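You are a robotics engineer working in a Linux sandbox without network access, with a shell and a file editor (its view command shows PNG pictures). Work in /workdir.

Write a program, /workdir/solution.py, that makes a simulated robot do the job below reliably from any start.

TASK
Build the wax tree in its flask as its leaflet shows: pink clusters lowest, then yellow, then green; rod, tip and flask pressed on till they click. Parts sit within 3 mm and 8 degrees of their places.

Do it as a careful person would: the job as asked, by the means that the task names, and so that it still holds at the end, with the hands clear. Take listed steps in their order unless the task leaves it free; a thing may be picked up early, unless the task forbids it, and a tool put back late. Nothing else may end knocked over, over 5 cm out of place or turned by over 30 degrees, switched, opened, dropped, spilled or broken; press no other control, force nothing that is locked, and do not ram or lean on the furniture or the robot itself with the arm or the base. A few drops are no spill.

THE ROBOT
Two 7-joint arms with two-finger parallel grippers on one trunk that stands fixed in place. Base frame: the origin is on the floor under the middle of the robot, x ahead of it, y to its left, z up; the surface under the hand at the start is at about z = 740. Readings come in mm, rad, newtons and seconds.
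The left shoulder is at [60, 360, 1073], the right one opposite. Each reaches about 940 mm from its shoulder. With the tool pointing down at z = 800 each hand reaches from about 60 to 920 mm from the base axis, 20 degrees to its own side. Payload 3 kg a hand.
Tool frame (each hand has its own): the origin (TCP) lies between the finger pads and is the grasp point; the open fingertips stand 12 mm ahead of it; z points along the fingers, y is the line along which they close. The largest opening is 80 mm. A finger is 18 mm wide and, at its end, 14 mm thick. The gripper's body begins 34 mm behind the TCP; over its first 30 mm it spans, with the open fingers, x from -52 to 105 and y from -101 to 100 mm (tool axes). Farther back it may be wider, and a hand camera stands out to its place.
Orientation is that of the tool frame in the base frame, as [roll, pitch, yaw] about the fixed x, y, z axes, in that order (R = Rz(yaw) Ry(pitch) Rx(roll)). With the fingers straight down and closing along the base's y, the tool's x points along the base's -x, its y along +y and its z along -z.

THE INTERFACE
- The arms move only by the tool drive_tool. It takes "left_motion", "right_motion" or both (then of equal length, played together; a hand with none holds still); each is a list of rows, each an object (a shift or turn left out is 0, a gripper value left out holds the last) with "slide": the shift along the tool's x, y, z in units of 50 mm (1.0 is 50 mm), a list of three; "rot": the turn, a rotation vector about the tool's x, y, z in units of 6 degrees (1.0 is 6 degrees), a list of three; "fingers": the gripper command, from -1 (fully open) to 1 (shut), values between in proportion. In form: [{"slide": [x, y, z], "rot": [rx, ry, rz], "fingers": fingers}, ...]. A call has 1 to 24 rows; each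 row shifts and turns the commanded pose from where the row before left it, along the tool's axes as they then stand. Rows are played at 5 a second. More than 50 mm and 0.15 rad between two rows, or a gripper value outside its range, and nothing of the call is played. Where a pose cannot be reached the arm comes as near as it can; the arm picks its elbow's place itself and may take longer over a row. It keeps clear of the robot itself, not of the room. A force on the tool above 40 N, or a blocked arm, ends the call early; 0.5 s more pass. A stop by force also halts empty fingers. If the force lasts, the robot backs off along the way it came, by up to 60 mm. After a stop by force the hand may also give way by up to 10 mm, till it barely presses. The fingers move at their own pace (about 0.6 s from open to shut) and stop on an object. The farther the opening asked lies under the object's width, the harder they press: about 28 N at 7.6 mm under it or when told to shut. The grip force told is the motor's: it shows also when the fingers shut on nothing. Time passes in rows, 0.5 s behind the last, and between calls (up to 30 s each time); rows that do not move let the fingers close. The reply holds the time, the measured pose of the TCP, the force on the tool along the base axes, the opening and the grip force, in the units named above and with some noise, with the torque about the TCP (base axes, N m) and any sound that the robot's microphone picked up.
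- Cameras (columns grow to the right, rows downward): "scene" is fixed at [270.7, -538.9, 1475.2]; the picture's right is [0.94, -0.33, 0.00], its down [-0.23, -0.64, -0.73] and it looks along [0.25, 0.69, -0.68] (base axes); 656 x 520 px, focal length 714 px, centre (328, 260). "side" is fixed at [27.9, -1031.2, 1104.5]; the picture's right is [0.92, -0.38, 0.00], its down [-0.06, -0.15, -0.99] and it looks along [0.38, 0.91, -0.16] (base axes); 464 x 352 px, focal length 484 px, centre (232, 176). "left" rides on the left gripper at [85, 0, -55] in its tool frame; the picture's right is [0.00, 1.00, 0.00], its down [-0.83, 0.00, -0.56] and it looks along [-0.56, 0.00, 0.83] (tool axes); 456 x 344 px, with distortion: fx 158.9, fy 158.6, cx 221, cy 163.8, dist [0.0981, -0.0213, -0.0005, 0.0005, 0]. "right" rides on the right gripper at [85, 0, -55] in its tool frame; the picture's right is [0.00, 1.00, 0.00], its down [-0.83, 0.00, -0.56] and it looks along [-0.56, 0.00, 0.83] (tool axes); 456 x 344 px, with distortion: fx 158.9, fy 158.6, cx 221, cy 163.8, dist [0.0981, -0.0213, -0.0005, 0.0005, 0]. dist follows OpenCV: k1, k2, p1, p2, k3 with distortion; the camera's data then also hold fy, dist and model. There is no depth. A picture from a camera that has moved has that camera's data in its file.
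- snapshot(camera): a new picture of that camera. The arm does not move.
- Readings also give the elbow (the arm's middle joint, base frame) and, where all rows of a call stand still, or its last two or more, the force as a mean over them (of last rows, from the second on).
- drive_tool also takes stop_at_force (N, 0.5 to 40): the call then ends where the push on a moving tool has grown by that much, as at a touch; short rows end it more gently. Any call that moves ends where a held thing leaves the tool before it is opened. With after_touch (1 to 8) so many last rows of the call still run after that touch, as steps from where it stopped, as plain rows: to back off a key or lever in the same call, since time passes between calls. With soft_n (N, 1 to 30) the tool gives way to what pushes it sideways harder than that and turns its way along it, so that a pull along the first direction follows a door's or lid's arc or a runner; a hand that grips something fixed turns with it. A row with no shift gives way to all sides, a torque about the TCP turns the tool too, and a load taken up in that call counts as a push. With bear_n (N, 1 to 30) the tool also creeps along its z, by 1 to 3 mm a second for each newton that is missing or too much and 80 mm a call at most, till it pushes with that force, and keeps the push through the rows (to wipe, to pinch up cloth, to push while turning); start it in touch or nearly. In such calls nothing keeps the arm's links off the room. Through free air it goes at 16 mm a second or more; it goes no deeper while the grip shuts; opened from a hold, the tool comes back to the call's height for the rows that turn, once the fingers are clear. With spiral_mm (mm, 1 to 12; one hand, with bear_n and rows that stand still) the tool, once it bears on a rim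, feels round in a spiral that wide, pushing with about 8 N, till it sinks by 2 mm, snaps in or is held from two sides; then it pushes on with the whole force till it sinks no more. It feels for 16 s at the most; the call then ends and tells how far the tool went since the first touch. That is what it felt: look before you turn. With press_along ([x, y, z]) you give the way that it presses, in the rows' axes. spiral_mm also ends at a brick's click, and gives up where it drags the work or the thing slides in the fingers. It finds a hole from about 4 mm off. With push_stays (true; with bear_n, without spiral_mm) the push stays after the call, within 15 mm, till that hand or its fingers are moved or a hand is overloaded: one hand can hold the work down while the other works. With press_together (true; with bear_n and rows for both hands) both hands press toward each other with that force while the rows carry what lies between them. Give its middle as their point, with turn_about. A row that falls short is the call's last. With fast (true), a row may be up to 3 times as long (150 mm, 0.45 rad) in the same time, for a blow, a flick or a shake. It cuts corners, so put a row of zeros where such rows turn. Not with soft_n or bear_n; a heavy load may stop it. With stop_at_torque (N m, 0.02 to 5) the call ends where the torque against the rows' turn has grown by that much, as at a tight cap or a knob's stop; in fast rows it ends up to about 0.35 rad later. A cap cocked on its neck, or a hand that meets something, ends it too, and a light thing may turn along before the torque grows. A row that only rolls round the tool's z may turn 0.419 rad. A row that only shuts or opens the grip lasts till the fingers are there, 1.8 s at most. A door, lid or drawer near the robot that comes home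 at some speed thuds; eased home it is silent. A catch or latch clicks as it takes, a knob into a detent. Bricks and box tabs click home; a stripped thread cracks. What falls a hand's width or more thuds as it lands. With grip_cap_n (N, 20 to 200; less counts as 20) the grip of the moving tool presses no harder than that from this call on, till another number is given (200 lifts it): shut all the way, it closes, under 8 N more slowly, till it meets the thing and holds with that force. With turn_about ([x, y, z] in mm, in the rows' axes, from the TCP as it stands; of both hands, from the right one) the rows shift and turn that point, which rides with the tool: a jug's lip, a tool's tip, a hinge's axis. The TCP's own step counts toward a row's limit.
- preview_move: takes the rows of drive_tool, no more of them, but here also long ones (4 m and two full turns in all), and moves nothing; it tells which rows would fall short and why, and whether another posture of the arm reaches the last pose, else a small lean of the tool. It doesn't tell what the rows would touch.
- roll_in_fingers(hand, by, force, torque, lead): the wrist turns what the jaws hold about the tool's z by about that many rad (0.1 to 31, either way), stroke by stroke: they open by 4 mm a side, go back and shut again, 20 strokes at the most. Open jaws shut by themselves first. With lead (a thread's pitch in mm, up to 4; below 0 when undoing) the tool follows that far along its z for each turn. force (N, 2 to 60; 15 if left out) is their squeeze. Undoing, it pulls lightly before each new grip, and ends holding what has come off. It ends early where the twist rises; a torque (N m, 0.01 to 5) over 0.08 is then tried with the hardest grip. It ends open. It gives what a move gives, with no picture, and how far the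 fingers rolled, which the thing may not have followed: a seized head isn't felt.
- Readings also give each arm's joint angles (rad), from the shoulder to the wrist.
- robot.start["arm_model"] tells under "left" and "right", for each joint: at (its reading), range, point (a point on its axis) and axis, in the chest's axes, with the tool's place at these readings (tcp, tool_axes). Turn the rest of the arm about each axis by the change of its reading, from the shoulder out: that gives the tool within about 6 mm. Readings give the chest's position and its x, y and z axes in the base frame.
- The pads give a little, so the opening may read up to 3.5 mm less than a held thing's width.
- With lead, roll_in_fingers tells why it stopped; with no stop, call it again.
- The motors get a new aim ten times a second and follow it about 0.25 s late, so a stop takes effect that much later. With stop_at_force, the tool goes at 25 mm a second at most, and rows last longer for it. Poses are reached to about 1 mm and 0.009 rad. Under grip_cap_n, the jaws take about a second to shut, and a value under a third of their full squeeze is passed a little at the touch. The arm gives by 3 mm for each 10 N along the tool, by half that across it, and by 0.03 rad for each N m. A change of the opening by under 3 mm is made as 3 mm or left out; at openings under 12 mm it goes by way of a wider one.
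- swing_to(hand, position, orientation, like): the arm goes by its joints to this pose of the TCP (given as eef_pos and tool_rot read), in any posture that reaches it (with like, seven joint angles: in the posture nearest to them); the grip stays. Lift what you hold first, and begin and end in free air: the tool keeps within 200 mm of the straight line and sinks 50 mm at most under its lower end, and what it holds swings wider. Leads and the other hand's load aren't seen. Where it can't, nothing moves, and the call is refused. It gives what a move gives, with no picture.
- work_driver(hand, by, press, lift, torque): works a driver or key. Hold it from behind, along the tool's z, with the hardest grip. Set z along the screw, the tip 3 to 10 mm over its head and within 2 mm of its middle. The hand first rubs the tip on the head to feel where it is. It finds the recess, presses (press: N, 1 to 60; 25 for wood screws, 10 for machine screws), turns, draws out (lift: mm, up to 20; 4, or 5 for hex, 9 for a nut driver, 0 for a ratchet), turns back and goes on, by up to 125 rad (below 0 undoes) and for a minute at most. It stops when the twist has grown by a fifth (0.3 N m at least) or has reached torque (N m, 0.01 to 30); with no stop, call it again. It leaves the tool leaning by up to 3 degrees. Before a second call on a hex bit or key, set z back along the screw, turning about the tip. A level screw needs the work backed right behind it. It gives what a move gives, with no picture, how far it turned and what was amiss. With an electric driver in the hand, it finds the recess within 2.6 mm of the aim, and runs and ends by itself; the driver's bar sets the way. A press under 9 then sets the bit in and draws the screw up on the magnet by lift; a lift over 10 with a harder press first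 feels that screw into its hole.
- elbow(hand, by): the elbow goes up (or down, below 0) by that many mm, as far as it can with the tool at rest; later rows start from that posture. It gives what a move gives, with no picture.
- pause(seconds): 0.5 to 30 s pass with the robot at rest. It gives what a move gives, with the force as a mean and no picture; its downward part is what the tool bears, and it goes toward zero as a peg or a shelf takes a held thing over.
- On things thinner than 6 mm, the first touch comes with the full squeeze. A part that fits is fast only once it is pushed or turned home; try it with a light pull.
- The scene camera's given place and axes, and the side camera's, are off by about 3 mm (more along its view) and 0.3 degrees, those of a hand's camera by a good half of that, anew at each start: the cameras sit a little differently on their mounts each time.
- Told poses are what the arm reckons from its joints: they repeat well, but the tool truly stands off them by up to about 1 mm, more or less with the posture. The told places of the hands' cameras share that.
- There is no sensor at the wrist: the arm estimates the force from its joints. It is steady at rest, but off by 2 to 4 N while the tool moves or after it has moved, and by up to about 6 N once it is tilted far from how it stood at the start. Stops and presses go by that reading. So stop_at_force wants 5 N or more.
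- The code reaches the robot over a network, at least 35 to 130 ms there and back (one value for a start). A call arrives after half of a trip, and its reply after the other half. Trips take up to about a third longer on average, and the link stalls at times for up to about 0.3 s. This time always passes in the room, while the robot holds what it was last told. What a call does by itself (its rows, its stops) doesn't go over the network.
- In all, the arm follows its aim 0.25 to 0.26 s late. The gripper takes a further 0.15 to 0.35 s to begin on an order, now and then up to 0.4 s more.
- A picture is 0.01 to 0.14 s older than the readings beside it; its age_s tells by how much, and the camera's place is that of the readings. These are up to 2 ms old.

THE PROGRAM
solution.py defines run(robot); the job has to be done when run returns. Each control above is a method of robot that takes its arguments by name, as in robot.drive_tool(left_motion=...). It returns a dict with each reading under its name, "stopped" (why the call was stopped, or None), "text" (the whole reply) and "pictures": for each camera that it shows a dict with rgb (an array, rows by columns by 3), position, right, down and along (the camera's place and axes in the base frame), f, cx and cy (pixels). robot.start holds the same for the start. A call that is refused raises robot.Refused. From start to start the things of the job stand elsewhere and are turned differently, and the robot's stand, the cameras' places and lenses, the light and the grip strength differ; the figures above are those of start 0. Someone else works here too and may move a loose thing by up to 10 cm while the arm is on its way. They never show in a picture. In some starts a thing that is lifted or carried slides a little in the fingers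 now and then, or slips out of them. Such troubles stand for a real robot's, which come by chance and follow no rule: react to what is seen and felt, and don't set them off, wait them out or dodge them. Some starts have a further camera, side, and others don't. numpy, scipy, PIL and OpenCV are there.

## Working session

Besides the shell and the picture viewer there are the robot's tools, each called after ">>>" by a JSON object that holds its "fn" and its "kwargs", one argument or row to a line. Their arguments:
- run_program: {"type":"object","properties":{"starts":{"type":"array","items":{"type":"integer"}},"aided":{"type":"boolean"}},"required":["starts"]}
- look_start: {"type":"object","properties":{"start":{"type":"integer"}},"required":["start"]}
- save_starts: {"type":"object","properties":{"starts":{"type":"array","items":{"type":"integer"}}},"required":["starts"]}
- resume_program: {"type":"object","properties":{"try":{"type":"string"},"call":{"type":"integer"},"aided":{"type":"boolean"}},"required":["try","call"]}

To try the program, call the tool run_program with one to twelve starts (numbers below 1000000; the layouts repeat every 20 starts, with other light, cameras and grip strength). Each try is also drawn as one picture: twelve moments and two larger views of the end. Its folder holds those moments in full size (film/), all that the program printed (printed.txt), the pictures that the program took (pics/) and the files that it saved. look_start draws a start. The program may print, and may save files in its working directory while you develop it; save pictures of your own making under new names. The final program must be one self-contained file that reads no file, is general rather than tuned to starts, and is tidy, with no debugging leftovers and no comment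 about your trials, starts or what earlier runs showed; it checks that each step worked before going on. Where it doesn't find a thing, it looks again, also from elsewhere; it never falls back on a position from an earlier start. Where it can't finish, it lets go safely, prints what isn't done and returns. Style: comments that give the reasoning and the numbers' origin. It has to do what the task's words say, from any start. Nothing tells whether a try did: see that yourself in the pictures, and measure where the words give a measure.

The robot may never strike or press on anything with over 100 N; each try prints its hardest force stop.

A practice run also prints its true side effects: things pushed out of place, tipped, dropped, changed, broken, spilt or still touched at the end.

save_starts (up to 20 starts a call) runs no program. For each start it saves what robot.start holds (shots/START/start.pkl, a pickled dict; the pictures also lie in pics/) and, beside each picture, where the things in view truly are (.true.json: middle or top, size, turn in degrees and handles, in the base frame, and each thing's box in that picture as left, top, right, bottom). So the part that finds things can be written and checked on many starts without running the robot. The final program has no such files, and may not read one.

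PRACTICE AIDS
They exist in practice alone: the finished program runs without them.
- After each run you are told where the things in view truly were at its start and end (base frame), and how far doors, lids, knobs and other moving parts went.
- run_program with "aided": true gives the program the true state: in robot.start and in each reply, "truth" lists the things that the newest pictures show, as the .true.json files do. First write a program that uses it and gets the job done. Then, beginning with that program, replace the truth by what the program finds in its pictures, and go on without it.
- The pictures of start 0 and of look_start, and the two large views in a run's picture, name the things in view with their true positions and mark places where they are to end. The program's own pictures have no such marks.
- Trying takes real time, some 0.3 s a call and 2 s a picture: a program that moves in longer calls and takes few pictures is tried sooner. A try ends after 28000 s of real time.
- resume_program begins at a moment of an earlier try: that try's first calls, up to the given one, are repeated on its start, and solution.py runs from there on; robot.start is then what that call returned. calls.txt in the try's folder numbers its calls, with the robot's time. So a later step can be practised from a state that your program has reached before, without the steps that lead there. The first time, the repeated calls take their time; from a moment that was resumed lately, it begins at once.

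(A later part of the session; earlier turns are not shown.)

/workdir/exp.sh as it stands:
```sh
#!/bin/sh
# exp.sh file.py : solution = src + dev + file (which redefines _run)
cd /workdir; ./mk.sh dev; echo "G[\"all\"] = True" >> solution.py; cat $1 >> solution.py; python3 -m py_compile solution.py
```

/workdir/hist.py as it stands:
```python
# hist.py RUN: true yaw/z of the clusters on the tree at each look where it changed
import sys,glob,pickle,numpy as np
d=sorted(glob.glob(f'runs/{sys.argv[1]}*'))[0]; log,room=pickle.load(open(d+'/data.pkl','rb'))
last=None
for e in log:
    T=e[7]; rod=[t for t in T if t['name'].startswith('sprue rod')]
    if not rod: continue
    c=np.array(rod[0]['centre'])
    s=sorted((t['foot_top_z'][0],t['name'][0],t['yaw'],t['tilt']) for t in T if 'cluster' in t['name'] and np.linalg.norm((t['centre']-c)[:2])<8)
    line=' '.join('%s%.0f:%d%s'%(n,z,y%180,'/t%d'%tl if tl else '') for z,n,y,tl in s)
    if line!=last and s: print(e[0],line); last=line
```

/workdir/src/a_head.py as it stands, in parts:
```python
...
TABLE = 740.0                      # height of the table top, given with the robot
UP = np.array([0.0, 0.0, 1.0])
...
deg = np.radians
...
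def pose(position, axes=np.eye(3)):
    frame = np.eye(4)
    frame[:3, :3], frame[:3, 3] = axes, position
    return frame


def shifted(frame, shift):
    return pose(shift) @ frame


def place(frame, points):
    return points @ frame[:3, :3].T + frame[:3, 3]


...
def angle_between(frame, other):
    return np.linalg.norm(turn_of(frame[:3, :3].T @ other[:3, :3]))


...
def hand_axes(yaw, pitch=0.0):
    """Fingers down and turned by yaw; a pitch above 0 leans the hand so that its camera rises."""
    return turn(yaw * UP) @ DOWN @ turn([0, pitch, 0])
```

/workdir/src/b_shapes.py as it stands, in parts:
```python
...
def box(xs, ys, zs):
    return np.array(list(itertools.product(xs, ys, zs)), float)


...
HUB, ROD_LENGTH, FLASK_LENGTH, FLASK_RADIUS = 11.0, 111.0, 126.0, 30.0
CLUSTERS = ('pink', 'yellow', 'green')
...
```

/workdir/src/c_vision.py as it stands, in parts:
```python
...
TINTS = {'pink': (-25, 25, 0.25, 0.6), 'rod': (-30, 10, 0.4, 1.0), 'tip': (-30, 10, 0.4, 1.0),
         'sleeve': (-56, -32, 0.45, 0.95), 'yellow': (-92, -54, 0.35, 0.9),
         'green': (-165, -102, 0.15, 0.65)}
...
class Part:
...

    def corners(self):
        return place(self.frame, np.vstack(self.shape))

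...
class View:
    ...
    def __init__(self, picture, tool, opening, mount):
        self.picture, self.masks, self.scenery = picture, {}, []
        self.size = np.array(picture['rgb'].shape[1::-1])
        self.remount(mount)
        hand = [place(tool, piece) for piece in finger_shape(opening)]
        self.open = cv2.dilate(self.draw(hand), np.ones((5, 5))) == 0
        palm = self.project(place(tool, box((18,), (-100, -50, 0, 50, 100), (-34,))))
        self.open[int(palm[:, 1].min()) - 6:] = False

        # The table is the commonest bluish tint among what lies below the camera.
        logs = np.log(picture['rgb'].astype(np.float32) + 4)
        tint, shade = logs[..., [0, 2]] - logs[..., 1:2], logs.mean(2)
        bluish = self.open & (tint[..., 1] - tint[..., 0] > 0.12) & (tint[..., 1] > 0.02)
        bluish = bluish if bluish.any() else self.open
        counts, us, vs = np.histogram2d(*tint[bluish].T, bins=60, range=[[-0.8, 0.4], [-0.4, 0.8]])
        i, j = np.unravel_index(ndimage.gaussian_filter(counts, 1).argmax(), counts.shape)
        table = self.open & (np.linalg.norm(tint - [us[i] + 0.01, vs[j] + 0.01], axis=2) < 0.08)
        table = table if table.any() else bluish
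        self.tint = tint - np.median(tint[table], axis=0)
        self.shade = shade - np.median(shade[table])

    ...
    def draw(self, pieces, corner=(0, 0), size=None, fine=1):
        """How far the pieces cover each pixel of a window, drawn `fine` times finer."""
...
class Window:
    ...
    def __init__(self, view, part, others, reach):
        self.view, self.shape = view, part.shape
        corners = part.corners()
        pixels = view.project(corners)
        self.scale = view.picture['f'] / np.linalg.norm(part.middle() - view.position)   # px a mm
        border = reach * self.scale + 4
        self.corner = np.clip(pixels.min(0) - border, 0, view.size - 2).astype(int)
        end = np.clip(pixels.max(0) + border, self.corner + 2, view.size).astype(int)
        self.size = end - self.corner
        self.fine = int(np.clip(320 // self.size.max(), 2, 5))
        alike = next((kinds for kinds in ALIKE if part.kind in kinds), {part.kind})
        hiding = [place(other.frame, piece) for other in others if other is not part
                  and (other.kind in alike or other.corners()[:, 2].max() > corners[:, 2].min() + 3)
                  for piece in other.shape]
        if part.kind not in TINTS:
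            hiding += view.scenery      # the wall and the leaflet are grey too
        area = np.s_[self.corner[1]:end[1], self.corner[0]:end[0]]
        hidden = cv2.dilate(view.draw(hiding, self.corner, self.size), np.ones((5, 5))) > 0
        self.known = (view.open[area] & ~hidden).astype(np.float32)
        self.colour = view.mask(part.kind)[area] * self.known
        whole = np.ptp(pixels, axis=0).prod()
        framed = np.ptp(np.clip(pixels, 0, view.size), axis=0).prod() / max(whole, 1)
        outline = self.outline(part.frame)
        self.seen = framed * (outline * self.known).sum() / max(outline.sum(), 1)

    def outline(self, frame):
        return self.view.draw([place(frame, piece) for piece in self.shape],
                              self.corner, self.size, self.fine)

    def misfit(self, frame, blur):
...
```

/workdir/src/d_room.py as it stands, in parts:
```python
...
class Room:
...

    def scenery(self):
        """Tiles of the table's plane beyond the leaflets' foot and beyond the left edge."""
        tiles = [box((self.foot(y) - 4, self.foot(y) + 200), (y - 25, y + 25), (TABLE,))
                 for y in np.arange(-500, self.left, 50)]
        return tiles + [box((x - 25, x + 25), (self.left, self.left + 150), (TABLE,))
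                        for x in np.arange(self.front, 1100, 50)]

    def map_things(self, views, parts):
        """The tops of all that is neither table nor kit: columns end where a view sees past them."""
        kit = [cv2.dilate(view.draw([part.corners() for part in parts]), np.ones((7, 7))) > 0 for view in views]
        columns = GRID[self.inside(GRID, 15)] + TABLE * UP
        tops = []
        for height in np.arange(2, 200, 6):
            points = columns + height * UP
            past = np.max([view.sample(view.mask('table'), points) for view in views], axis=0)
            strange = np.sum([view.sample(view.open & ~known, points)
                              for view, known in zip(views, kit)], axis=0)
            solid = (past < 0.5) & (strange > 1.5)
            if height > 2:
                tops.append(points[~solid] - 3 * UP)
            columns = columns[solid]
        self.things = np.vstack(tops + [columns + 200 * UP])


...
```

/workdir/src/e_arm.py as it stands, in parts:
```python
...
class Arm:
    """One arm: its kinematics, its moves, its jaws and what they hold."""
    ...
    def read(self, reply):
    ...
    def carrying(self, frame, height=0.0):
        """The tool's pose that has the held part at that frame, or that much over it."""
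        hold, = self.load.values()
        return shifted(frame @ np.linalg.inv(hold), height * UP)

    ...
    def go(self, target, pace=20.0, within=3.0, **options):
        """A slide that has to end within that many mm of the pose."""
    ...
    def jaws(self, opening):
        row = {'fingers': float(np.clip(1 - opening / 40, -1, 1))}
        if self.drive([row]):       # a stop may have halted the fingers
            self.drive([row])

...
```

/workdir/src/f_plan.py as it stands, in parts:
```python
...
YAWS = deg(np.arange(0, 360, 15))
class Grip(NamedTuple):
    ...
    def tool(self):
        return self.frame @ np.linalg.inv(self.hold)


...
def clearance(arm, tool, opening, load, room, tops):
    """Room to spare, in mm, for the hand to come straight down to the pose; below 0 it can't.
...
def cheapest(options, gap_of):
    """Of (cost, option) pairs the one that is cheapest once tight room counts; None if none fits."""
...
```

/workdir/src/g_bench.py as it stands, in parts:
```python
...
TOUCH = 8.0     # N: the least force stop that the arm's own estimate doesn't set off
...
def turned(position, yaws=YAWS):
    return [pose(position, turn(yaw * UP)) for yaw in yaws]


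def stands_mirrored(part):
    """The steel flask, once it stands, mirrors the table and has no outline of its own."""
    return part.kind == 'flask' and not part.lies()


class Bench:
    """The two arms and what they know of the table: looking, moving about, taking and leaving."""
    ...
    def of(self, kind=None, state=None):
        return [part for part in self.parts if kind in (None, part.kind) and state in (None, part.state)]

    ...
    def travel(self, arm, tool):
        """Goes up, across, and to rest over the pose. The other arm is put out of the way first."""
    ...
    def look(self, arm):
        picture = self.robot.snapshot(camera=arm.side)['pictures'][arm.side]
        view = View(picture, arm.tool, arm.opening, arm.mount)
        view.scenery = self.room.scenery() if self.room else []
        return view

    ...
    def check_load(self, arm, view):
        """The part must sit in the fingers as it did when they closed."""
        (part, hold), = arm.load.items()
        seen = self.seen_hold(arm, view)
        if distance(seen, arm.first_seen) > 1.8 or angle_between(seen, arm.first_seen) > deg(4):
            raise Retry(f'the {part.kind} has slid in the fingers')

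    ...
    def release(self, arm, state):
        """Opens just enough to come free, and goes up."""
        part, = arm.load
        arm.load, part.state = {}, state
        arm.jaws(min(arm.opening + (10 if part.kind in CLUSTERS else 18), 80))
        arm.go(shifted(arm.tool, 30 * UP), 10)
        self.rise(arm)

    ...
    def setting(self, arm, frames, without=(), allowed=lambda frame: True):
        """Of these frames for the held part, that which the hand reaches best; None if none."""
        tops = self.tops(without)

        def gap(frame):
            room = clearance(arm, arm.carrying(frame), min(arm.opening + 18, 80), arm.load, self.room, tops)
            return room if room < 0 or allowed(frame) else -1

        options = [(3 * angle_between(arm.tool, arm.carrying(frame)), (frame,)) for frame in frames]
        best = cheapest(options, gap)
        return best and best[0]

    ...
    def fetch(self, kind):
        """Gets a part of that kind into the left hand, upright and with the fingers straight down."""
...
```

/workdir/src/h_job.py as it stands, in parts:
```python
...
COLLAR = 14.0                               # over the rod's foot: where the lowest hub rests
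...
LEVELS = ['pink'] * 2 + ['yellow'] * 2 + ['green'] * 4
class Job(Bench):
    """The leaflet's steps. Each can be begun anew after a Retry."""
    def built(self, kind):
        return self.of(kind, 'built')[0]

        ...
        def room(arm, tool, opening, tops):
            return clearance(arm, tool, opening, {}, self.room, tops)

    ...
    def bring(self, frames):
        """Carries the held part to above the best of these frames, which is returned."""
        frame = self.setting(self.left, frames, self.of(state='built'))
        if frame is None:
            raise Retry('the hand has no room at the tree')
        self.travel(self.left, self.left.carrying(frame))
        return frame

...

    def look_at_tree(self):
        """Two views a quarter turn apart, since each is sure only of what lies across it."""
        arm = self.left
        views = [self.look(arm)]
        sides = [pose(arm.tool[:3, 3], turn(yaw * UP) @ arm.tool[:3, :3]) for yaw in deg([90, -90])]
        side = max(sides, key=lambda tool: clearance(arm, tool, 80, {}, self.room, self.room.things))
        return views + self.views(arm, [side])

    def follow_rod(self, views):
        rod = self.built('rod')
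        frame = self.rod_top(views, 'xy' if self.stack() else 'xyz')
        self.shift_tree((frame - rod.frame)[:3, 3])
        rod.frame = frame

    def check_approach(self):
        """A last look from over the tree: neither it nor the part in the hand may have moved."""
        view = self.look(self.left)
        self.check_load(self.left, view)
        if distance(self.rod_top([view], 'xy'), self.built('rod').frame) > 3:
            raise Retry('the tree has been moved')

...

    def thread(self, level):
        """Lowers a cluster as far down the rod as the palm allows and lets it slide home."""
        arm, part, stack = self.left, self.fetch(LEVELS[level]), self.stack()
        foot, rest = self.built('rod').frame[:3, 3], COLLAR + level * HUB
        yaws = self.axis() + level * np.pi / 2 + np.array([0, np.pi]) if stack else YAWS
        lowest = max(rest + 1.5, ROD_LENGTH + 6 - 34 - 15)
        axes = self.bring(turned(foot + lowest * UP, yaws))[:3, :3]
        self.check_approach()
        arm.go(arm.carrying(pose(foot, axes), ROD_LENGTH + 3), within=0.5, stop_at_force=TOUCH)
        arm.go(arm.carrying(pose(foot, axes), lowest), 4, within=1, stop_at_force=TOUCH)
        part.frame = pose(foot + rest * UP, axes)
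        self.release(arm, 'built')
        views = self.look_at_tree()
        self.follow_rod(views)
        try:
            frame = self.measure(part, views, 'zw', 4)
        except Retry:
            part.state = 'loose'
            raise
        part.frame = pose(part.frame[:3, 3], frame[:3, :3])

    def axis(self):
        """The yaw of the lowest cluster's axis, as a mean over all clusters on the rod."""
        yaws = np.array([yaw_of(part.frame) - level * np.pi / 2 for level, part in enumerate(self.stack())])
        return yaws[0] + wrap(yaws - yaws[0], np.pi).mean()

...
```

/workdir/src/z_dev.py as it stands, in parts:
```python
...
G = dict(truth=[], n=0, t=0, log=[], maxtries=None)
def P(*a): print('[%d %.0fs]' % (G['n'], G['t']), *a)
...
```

```bash
cd /workdir
python - <<'E'
p='src/c_vision.py'; s=open(p).read()
s=s.replace("""        hiding = [place(other.frame, piece) for other in others if other is not part
                  and (other.kind in alike or other.corners()[:, 2].max() > corners[:, 2].min() + 3)
                  for piece in other.shape]
        if part.kind not in TINTS:
            hiding += view.scenery      # the wall and the leaflet are grey too
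""","""        # Its like on the tree overlap it too much to be masked, so they are drawn with it.
        kin = [other for other in others if other is not part and other.kind == part.kind
               and other.state == 'built' and other.kind in CLUSTERS]
        hiding = [piece for other in others if other is not part and other not in kin
                  and (other.kind in alike or other.corners()[:, 2].max() > corners[:, 2].min() + 3)
                  for piece in other.pieces()]
        hiding += view.scenery.get(part.kind, [])
""")
s=s.replace("""        outline = self.outline(part.frame)
        self.seen = framed * (outline * self.known).sum() / max(outline.sum(), 1)

    def outline(self, frame):
        return self.view.draw([place(frame, piece) for piece in self.shape],
                              self.corner, self.size, self.fine)
""","""        alone = view.draw(part.pieces(), self.corner, self.size, self.fine)
        self.seen = framed * (alone * self.known).sum() / max(alone.sum(), 1)
        self.kin = view.draw([piece for other in kin for piece in other.pieces()],
                             self.corner, self.size, self.fine)

    def outline(self, frame):
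        pieces = [place(frame, piece) for piece in self.shape]
        return np.maximum(self.view.draw(pieces, self.corner, self.size, self.fine), self.kin)
""")
s=s.replace("""    def corners(self):
""","""    def pieces(self):
        return [place(self.frame, piece) for piece in self.shape]

    def corners(self):
""")
s=s.replace("self.picture, self.masks, self.scenery = picture, {}, []","self.picture, self.masks, self.scenery = picture, {}, {}")
open(p,'w').write(s)

p='src/d_room.py'; s=open(p).read()
old=s[s.index("    def scenery(self):"):s.index("    def map_things")]
new='''    def scenery(self):
        """For each kind of part, tiles of the table's plane beyond which its colour shows too:
        the wall and the leaflets are grey, and the floor is green."""
        ys = np.arange(-900, self.left + 300, 50)
        back = [box((self.foot(y) - 4, self.foot(y) + 200), (y - 25, y + 25), (TABLE,)) for y in ys]
        left = [box((x - 25, x + 25), (self.left, self.left + 150), (TABLE,))
                for x in np.arange(self.front, 1100, 50)]
        front = [box((x - 100, x), (y - 25, y + 25), (TABLE,)) for y in ys
                 for x in self.front + 3 - np.arange(0, 400, 100)]
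        return {'base': back + left, 'flask': back + left, 'green': front}

'''
s=s.replace(old,new)
open(p,'w').write(s)

p='src/g_bench.py'; s=open(p).read()
s=s.replace("view.scenery = self.room.scenery() if self.room else []","view.scenery = self.room.scenery() if self.room else {}")
s=s.replace("""        options = [(3 * angle_between(arm.tool, arm.carrying(frame)), (frame,)) for frame in frames]
""","""        options = [(3 * angle_between(arm.tool, arm.carrying(frame)) + outward(arm.carrying(frame)), (frame,))
                   for frame in frames]
""")
s=s.replace('''def stands_mirrored(part):''','''def outward(tool):
    """A cost for a camera that looks toward the robot, where the green floor is behind all."""
    return 25 * max(tool[0, 0], 0)


def stands_mirrored(part):''')
s=s.replace("> 1.8 or angle_between(seen, arm.first_seen) > deg(4)","> 2.4 or angle_between(seen, arm.first_seen) > deg(6)")
open(p,'w').write(s)

p='src/h_job.py'; s=open(p).read()
old=s[s.index("    def look_at_tree(self):"):s.index("    def follow_rod")]
new='''    def look_at_tree(self):
        """A view along each of the tree's axes: each is sure only of what lies across it."""
        arm, views = self.left, []
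        spot = self.built('rod').frame[:3, 3] + (ROD_LENGTH + 15) * UP
        tops = self.tops(self.of(state='built'))
        axis = self.axis() if self.stack() else deg(45)
        sides = [[pose(spot, hand_axes(axis + side + half)) for half in (0, np.pi)] for side in (0, np.pi / 2)]
        for tools in sorted(sides, key=lambda tools: -abs(tools[0][:3, 0] @ arm.tool[:3, 0])):
            best = cheapest([(outward(tool), (tool,)) for tool in tools],
                            lambda tool: clearance(arm, tool, 80, {}, self.room, tops))
            if best:
                self.travel(arm, best[0])
                arm.jaws(80)
                arm.go(best[0], stop_at_force=TOUCH)
                views.append(self.look(arm))
        return views

'''
s=s.replace(old,new)
old=s[s.index("    def thread(self, level):"):s.index("    def axis(self):")]
new='''    def thread(self, level):
        """Puts a cluster over the rod's end and lets it slide home.

        The palm would not pass the rod anyway, and a cluster that is led down rubs on the rod,
        which shakes those below out of line. Only the first is led as far as the palm allows.
        """
        arm, part, stack = self.left, self.fetch(LEVELS[level]), self.stack()
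        foot, rest = self.built('rod').frame[:3, 3], COLLAR + level * HUB
        yaws = self.axis() + level * np.pi / 2 + np.array([0, np.pi]) if stack else YAWS
        frame = self.bring(turned(foot + (ROD_LENGTH - 10) * UP, yaws))
        self.check_approach()
        arm.go(arm.carrying(frame, 13), within=0.5, stop_at_force=TOUCH)
        arm.go(arm.carrying(frame), 3, within=1.5, stop_at_force=TOUCH)
        self.check_load(arm, self.look(arm))     # had it missed the rod, that would have pushed it
        if not stack:
            arm.go(arm.carrying(frame, -33), 4, within=1.5, stop_at_force=TOUCH)
        part.frame = pose(foot + rest * UP, frame[:3, :3])
        self.release(arm, 'built')
        self.follow_rod(self.look_at_tree())

'''
s=s.replace(old,new)
open(p,'w').write(s)
E
cat > e2.py <<'E'
G['all']=False
_lat=Job.look_at_tree
_go=Arm.go
def look_at_tree(self):
    def look2(arm):
        t=arm.tool.copy()
        for dz in (-23,36):
            arm.go(shifted(t,dz*UP)); Bench.look(self,arm); P('TREEVIEW',dz)
        arm.go(t); v=Bench.look(self,arm); P('TREEVIEW',0); return v
    if len(self.stack())>1: self.look=look2
    try: return _lat(self)
    finally: self.__dict__.pop('look',None)
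Job.look_at_tree=look_at_tree
E
./exp.sh e2.py
```

```text
(no output)
```

>>> {"fn": "run_program", "kwargs": {
  "starts": [3,0,6],
  "aided": true
}}

```text
start 3: the program ran to its end; ended at 1282 s after 862 calls; force stops 1, the hardest at 40 N; side effects: none; picture: runs/036_start3/film.png
truly, at the start (base frame, mm): sprue base middle [386.0, 56.0, 748.0], turned 145.0 degrees; bead cluster middle [423.0, 467.0, 746.0], turned -52.0 degrees; bead cluster middle [369.0, 273.0, 746.0], turned 162.0 degrees; disc cluster middle [445.0, 153.0, 746.0], turned 41.0 degrees; disc cluster middle [605.0, 54.0, 746.0], turned -107.0 degrees; earring cluster middle [593.0, 365.0, 746.0], turned 178.0 degrees; earring cluster middle [539.0, 210.0, 746.0], turned 20.0 degrees; earring cluster middle [601.0, 442.0, 746.0], turned -137.0 degrees; earring cluster middle [660.0, 300.0, 746.0], turned 134.0 degrees; flask sleeve middle [497.0, 23.0, 757.0], turned -8.0 degrees; sprue rod middle [605.0, 120.0, 805.0], turned -90.0 degrees; wax tip middle [546.0, 136.0, 747.0], turned -83.0 degrees; casting flask middle [659.0, -57.0, 770.0], turned 26.0 degrees; hatch panel middle [590.0, -163.0, 786.0], turned 180.0 degrees; barrel panel middle [590.0, -205.0, 786.0], turned 0.0 degrees; barrel panel middle [590.0, -243.0, 786.0], turned 0.0 degrees
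truly, at the end (base frame, mm): sprue base middle [387.0, 56.0, 748.0], turned 145.0 degrees; bead cluster middle [387.0, 56.0, 766.0], turned 0.0 degrees; bead cluster middle [388.0, 56.0, 776.0], turned -88.0 degrees; disc cluster middle [388.0, 56.0, 787.0], turned 180.0 degrees; disc cluster middle [388.0, 56.0, 798.0], turned -90.0 degrees; earring cluster middle [388.0, 56.0, 810.0], turned -1.0 degrees; earring cluster middle [388.0, 56.0, 832.0], turned 1.0 degrees; earring cluster middle [388.0, 56.0, 821.0], turned -89.0 degrees; earring cluster middle [388.0, 56.0, 843.0], turned -88.0 degrees; flask sleeve middle [387.0, 56.0, 877.0], turned -15.0 degrees; sprue rod middle [387.0, 56.0, 802.0], turned -180.0 degrees; wax tip middle [387.0, 56.0, 857.0], turned -172.0 degrees; casting flask middle [387.0, 56.0, 809.0], turned 72.0 degrees; end plate middle [458.0, -180.0, 753.0], turned -90.0 degrees; hatch panel middle [590.0, -163.0, 786.0], turned 180.0 degrees; barrel panel middle [590.0, -205.0, 786.0], turned 0.0 degrees
rod: the rod has slid in the fingers
rod: the rod has slid in the fingers
rod: the rod has slid in the fingers
cluster 8 (green): the green has slid in the fingers
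sleeve: the sleeve did not go home
sleeve: the sleeve did not go home
The tree stands in its flask.
[862 1282s] cpu 51

start 0: the program ran to its end; ended at 1057 s after 772 calls; force stops 0; side effects: none; picture: runs/036_start0/film.png
truly, at the start (base frame, mm): sprue base middle [491.0, 105.0, 748.0], turned 65.0 degrees; bead cluster middle [367.0, 120.0, 746.0], turned 156.0 degrees; bead cluster middle [442.0, 384.0, 746.0], turned 33.0 degrees; disc cluster middle [552.0, 324.0, 746.0], turned -86.0 degrees; disc cluster middle [410.0, 202.0, 746.0], turned -12.0 degrees; earring cluster middle [400.0, 50.0, 746.0], turned 108.0 degrees; earring cluster middle [329.0, 208.0, 746.0], turned -122.0 degrees; earring cluster middle [656.0, 357.0, 746.0], turned 104.0 degrees; earring cluster middle [301.0, 51.0, 746.0], turned 142.0 degrees; flask sleeve middle [638.0, 203.0, 757.0], turned -121.0 degrees; sprue rod middle [555.0, 20.0, 805.0], turned -90.0 degrees; wax tip middle [594.0, 118.0, 747.0], turned -49.0 degrees; casting flask middle [534.0, -126.0, 770.0], turned 91.0 degrees; hatch panel middle [540.0, -263.0, 786.0], turned 180.0 degrees; wax tree leaflet middle [804.0, 186.0, 873.0], turned -91.0 degrees; barrel panel middle [540.0, -305.0, 786.0], turned 0.0 degrees
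truly, at the end (base frame, mm): sprue base middle [491.0, 105.0, 748.0], turned 65.0 degrees; bead cluster middle [491.0, 105.0, 776.0], turned -52.0 degrees; bead cluster middle [491.0, 105.0, 766.0], turned 30.0 degrees; disc cluster middle [491.0, 105.0, 787.0], turned 38.0 degrees; disc cluster middle [492.0, 105.0, 798.0], turned 141.0 degrees; earring cluster middle [492.0, 105.0, 821.0], turned 119.0 degrees; earring cluster middle [491.0, 105.0, 843.0], turned 120.0 degrees; earring cluster middle [491.0, 105.0, 810.0], turned 30.0 degrees; earring cluster middle [491.0, 105.0, 832.0], turned 30.0 degrees; flask sleeve middle [638.0, 203.0, 757.0], turned -121.0 degrees; sprue rod middle [491.0, 105.0, 802.0], turned -90.0 degrees; wax tip middle [491.0, 105.0, 857.0], turned 26.0 degrees; casting flask middle [383.0, -82.0, 803.0], turned 60.0 degrees; end plate middle [408.0, -280.0, 753.0], turned -90.0 degrees; hatch panel middle [540.0, -263.0, 786.0], turned 180.0 degrees; barrel panel middle [540.0, -305.0, 786.0], turned 0.0 degrees
cluster 7 (green): the green has slid in the fingers
flask: stopped in row 4 (left hand): the force on the tool changed by as much as was asked; the commanded pose now lies on the row
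flask: stopped in row 3 (left hand): the force on the tool changed by as much as was asked; the commanded pose now lies on the row
flask: stopped in row 3 (left hand): the force on the tool changed by as much as was asked; the commanded pose now lies on the row
flask: stopped in row 3 (left hand): the force on the tool changed by as much as was asked; the commanded pose now lies on the row
flask: stopped in row 3 (left hand): the force on the tool changed by as much as was asked; the commanded pose now lies on the row
flask: stopped in row 3 (left hand): the force on the tool changed by as much as was asked; the commanded pose now lies on the row
Not done: flask, sleeve; the flask failed 6 times.
[772 1057s] cpu 37

start 6: the program ran to its end; ended at 522 s after 357 calls; force stops 0; side effects: none; picture: runs/036_start6/film.png
truly, at the start (base frame, mm): sprue base middle [514.0, -51.0, 748.0], turned -122.0 degrees; bead cluster middle [799.0, 232.0, 746.0], turned -118.0 degrees; bead cluster middle [503.0, 46.0, 746.0], turned -137.0 degrees; disc cluster middle [492.0, 261.0, 746.0], turned 123.0 degrees; disc cluster middle [642.0, 26.0, 746.0], turned -57.0 degrees; earring cluster middle [828.0, 171.0, 746.0], turned -175.0 degrees; earring cluster middle [610.0, 153.0, 746.0], turned -51.0 degrees; earring cluster middle [721.0, 381.0, 746.0], turned 164.0 degrees; earring cluster middle [597.0, 305.0, 746.0], turned 21.0 degrees; flask sleeve middle [648.0, -65.0, 757.0], turned -34.0 degrees; sprue rod middle [755.0, 20.0, 805.0], turned -90.0 degrees; wax tip middle [743.0, 201.0, 747.0], turned -24.0 degrees; casting flask middle [790.0, -120.0, 770.0], turned 11.0 degrees; end plate middle [608.0, -280.0, 753.0], turned -90.0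 degrees; hatch panel middle [740.0, -263.0, 786.0], turned 180.0 degrees; barrel panel middle [740.0, -305.0, 786.0], turned 0.0 degrees
truly, at the end (base frame, mm): sprue base middle [514.0, -51.0, 748.0], turned -122.0 degrees; bead cluster middle [799.0, 232.0, 746.0], turned -118.0 degrees; bead cluster middle [503.0, 46.0, 746.0], turned -137.0 degrees; disc cluster middle [492.0, 261.0, 746.0], turned 123.0 degrees; disc cluster middle [642.0, 26.0, 746.0], turned -57.0 degrees; earring cluster middle [828.0, 171.0, 746.0], turned -175.0 degrees; earring cluster middle [610.0, 153.0, 746.0], turned -51.0 degrees; earring cluster middle [721.0, 381.0, 746.0], turned 164.0 degrees; earring cluster middle [597.0, 305.0, 746.0], turned 21.0 degrees; flask sleeve middle [648.0, -65.0, 757.0], turned -34.0 degrees; sprue rod middle [689.0, 169.0, 747.0], turned 164.0 degrees; wax tip middle [743.0, 201.0, 747.0], turned -24.0 degrees; casting flask middle [790.0, -120.0, 770.0], turned 11.0 degrees; end plate middle [608.0, -280.0, 753.0], turned -90.0 degrees; hatch panel middle [740.0, -263.0, 786.0], turned 180.0 degrees; bearing bush middle [508.0, -425.0, 748.0], turned -90.0 degrees
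rod: the rod has slid in the fingers
rod: the rod did not go home
rod: stopped (left hand): the held thing left the tool; the commanded pose is now the measured one
rod: no rod lies where it can be taken
rod: no rod lies where it can be taken
rod: no rod lies where it can be taken
Not done: rod, cluster 1 (pink), cluster 2 (pink), cluster 3 (yellow), cluster 4 (yellow), cluster 5 (green), cluster 6 (green), c
[357 522s] cpu 97
```

```bash
cd /workdir
python hist.py 036_start3 | awk 'NF' | cut -c1-120 | tail -22; echo; python hist.py 036_start0 | cut -c1-120 | tail -22; echo;  grep -v "meas\|TREEVIEW" runs/036_start3/log.txt | cut -c1-200 | awk 'NR<22 || NR>62'
```

```text
307 b760:179 b771:91 d782:179
341 b760:179 b771:91 d782:179 d907:90
347 b760:179 b771:91 d782:179 d848:89
356 b760:179 b771:91 d782:179 d793:88
388 b760:179 b771:91 d782:179 d793:88 e906:0
391 b760:179 b771:91 d782:179 d793:88 e847:0/t3
400 b760:179 b771:91 d782:179 d793:88 e804:178
432 b760:179 b771:91 d782:179 d793:88 e804:178 e907:90
438 b760:179 b771:91 d782:179 d793:88 e804:178 e847:90/t7
447 b760:179 b771:91 d782:179 d793:88 e804:178 e815:89
481 b760:179 b771:91 d782:179 d793:88 e804:178 e815:89 e908:0
487 b760:179 b771:91 d782:179 d793:88 e804:178 e815:89 e846:0/t16
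496 b760:179 b771:91 d782:179 d793:88 e804:178 e815:89 e826:0
529 b760:179 b771:91 d782:179 d793:88 e804:178 e815:89 e826:0 e906:89
535 b760:179 b771:91 d782:179 d793:88 e804:178 e815:89 e826:0 e847:89
539 b760:179 b771:91 d782:179 d793:88 e804:178 e815:89 e826:0
591 b760:179 b771:91 d782:179 d793:88 e804:178 e815:89 e826:0 e914:89
597 b760:179 b771:91 d782:179 d793:88 e804:178 e815:89 e826:0 e846:89/t5
606 b760:179 b771:91 d782:179 d793:88 e804:178 e815:89 e826:179 e837:87
648 b760:0 b771:92 d782:179 d793:89 e804:179 e815:90 e826:1 e837:92
749 b760:0 b771:92 d782:179 d793:89 e804:179 e815:91 e826:1 e837:92
862 b760:0 b771:92 d782:0 d793:90 e804:179 e815:91 e826:1 e837:92

174 b760:30 b771:128 d898:30
177 b760:30 b771:128 d850:30
186 b760:30 b771:128 d782:38
221 b760:30 b771:128 d782:38 d896:121
227 b760:30 b771:128 d782:38 d849:121
236 b760:30 b771:128 d782:38 d793:140
268 b760:30 b771:128 d782:38 d793:140 e895:30
271 b760:30 b771:128 d782:38 d793:140 e847:30
280 b760:30 b771:128 d782:38 d793:141 e804:30
312 b760:30 b771:128 d782:38 d793:141 e804:30 e895:120
318 b760:30 b771:128 d782:38 d793:141 e804:30 e847:119
327 b760:30 b771:128 d782:38 d793:141 e804:30 e815:119
359 b760:30 b771:128 d782:38 d793:141 e804:30 e815:119 e898:30
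363 b760:30 b771:128 d782:38 d793:141 e804:30 e815:119 e850:30/t1
367 b760:30 b771:128 d782:38 d793:141 e804:30 e815:119
416 b760:30 b771:128 d782:38 d793:141 e804:30 e815:119 e913:30
422 b760:30 b771:128 d782:38 d793:141 e804:30 e815:119 e847:30
431 b760:30 b771:128 d782:38 d793:141 e804:30 e815:119 e826:30
486 b760:30 b771:128 d782:38 d793:141 e804:30 e815:119 e826:30 e912:120
490 b760:30 b771:128 d782:38 d793:141 e804:30 e815:119 e826:30 e847:120
499 b760:30 b771:128 d782:38 d793:141 e804:30 e815:119 e826:29 e837:120
544 b760:30 b771:128 d782:38 d793:141 e804:30 e815:119 e826:30 e837:120

[29 40s] SURVEY 13 missing [] left 630.0 ceil 893.0 893.0
[29 40s] PICK left rod [605.3 119.5 810.5] cost 0 w 10.0 z [0.0, 0.0, -1.0]
[44 68s]   holds 9.9 45.2
rod: the rod has slid in the fingers
[77 114s] SURVEY 13 missing [] left 630.0 ceil 887.0 917.0
rod: the rod has slid in the fingers
[110 164s] SURVEY 13 missing [] left 630.0 ceil 893.0 893.0
rod: the rod has slid in the fingers
[144 216s] SURVEY 13 missing [] left 630.0 ceil 887.0 893.0
[154 236s] STOP drive_tool stopped in row 5 (left hand): the force on the tool changed by as much as was asked; the commanded pose now li [387.0, 56.0, 846.7] [0.1, 1.9, 1.0]
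[155 239s] STOP drive_tool stopped in row 10 (left hand): the force on the tool changed by as much as was asked; the commanded pose now l [387.3, 56.2, 838.3] [-0.2, 2.2, 2.9]
[155 239s] heard: snap
[155 239s] RELEASE rod built tcp [387.3  56.2 838.3] grip 9.9 44.8
[169 261s] PICK left pink [423.5 467.1 745.7] cost 0 w 46.2 z [0.0, 0.0, -1.0]
[184 286s]   holds 45.5 2.2
[192 299s] RELEASE pink built tcp [387.2  56.5 830.1] grip 45.5 2.4
[206 318s] PICK left pink [370.  273.3 745.7] cost 23 w 46.2 z [0.08, 0.25, -0.97]
[221 342s]   holds 45.8 1.5
[226 354s] RELEASE pink loose tcp [430.7 427.2 756.7] grip 45.8 1.4
[229 358s] PICK left pink [430.8 430.3 745.7] cost 0 w 46.2 z [0.0, 0.0, -1.0]
[242 378s]   holds 45.3 3.1
[723 1076s] heard: snap
[723 1076s] RELEASE flask built tcp [387.5  55.9 864.1] grip 59.6 44.6
[726 1080s] PICK left sleeve [498.3  22.2 757. ] cost 0 w 5.0 z [0.0, 0.0, -1.0]
[738 1098s]   holds 4.6 45.0
[745 1107s] STOP drive_tool stopped in row 6 (left hand): the force on the tool changed by as much as was asked; the commanded pose now li [395.9, 25.6, 902.4] [-1.1, 3.1, -0.7]
sleeve: the sleeve did not go home
[751 1122s] STOP drive_tool stopped in row 9 (left hand): the force on the tool changed by as much as was asked; the commanded pose now li [457.7, 220.0, 774.5] [0.1, 1.3, 2.1]
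[751 1122s] RELEASE sleeve loose tcp [457.7 220.  774.5] grip 4.6 44.6
[781 1163s] SURVEY 13 missing [] left 630.0 ceil 882.0 893.0
[781 1163s] PICK left sleeve [450.9 250.2 757. ] cost 0 w 5.0 z [0.0, 0.0, -1.0]
[793 1183s]   holds 4.8 44.6
[800 1192s] STOP drive_tool stopped in row 6 (left hand): the force on the tool changed by as much as was asked; the commanded pose now li [388.2, 24.3, 903.7] [-0.2, 2.2, -0.5]
sleeve: the sleeve did not go home
[806 1206s] STOP drive_tool stopped in row 8 (left hand): the force on the tool passed its limit at 40 N (the readings are from after the  [449.5, 219.2, 774.3] [-0.2, 2.9, 0.4]
[806 1206s] RELEASE sleeve loose tcp [449.5 219.2 774.3] grip 4.8 44.7
[836 1243s] SURVEY 13 missing [] left 630.0 ceil 882.0 893.0
[836 1243s] PICK left sleeve [449.2 250.2 757. ] cost 0 w 5.0 z [0.0, 0.0, -1.0]
[851 1267s]   holds 4.6 45.3
[858 1278s] STOP drive_tool stopped in row 11 (left hand): the force on the tool changed by as much as was asked; the commanded pose now l [387.5, 24.8, 894.1] [-1.3, 2.8, 1.1]
[858 1278s] RELEASE sleeve built tcp [387.5  24.8 894.1] grip 4.6 44.5
The tree stands in its flask.
```

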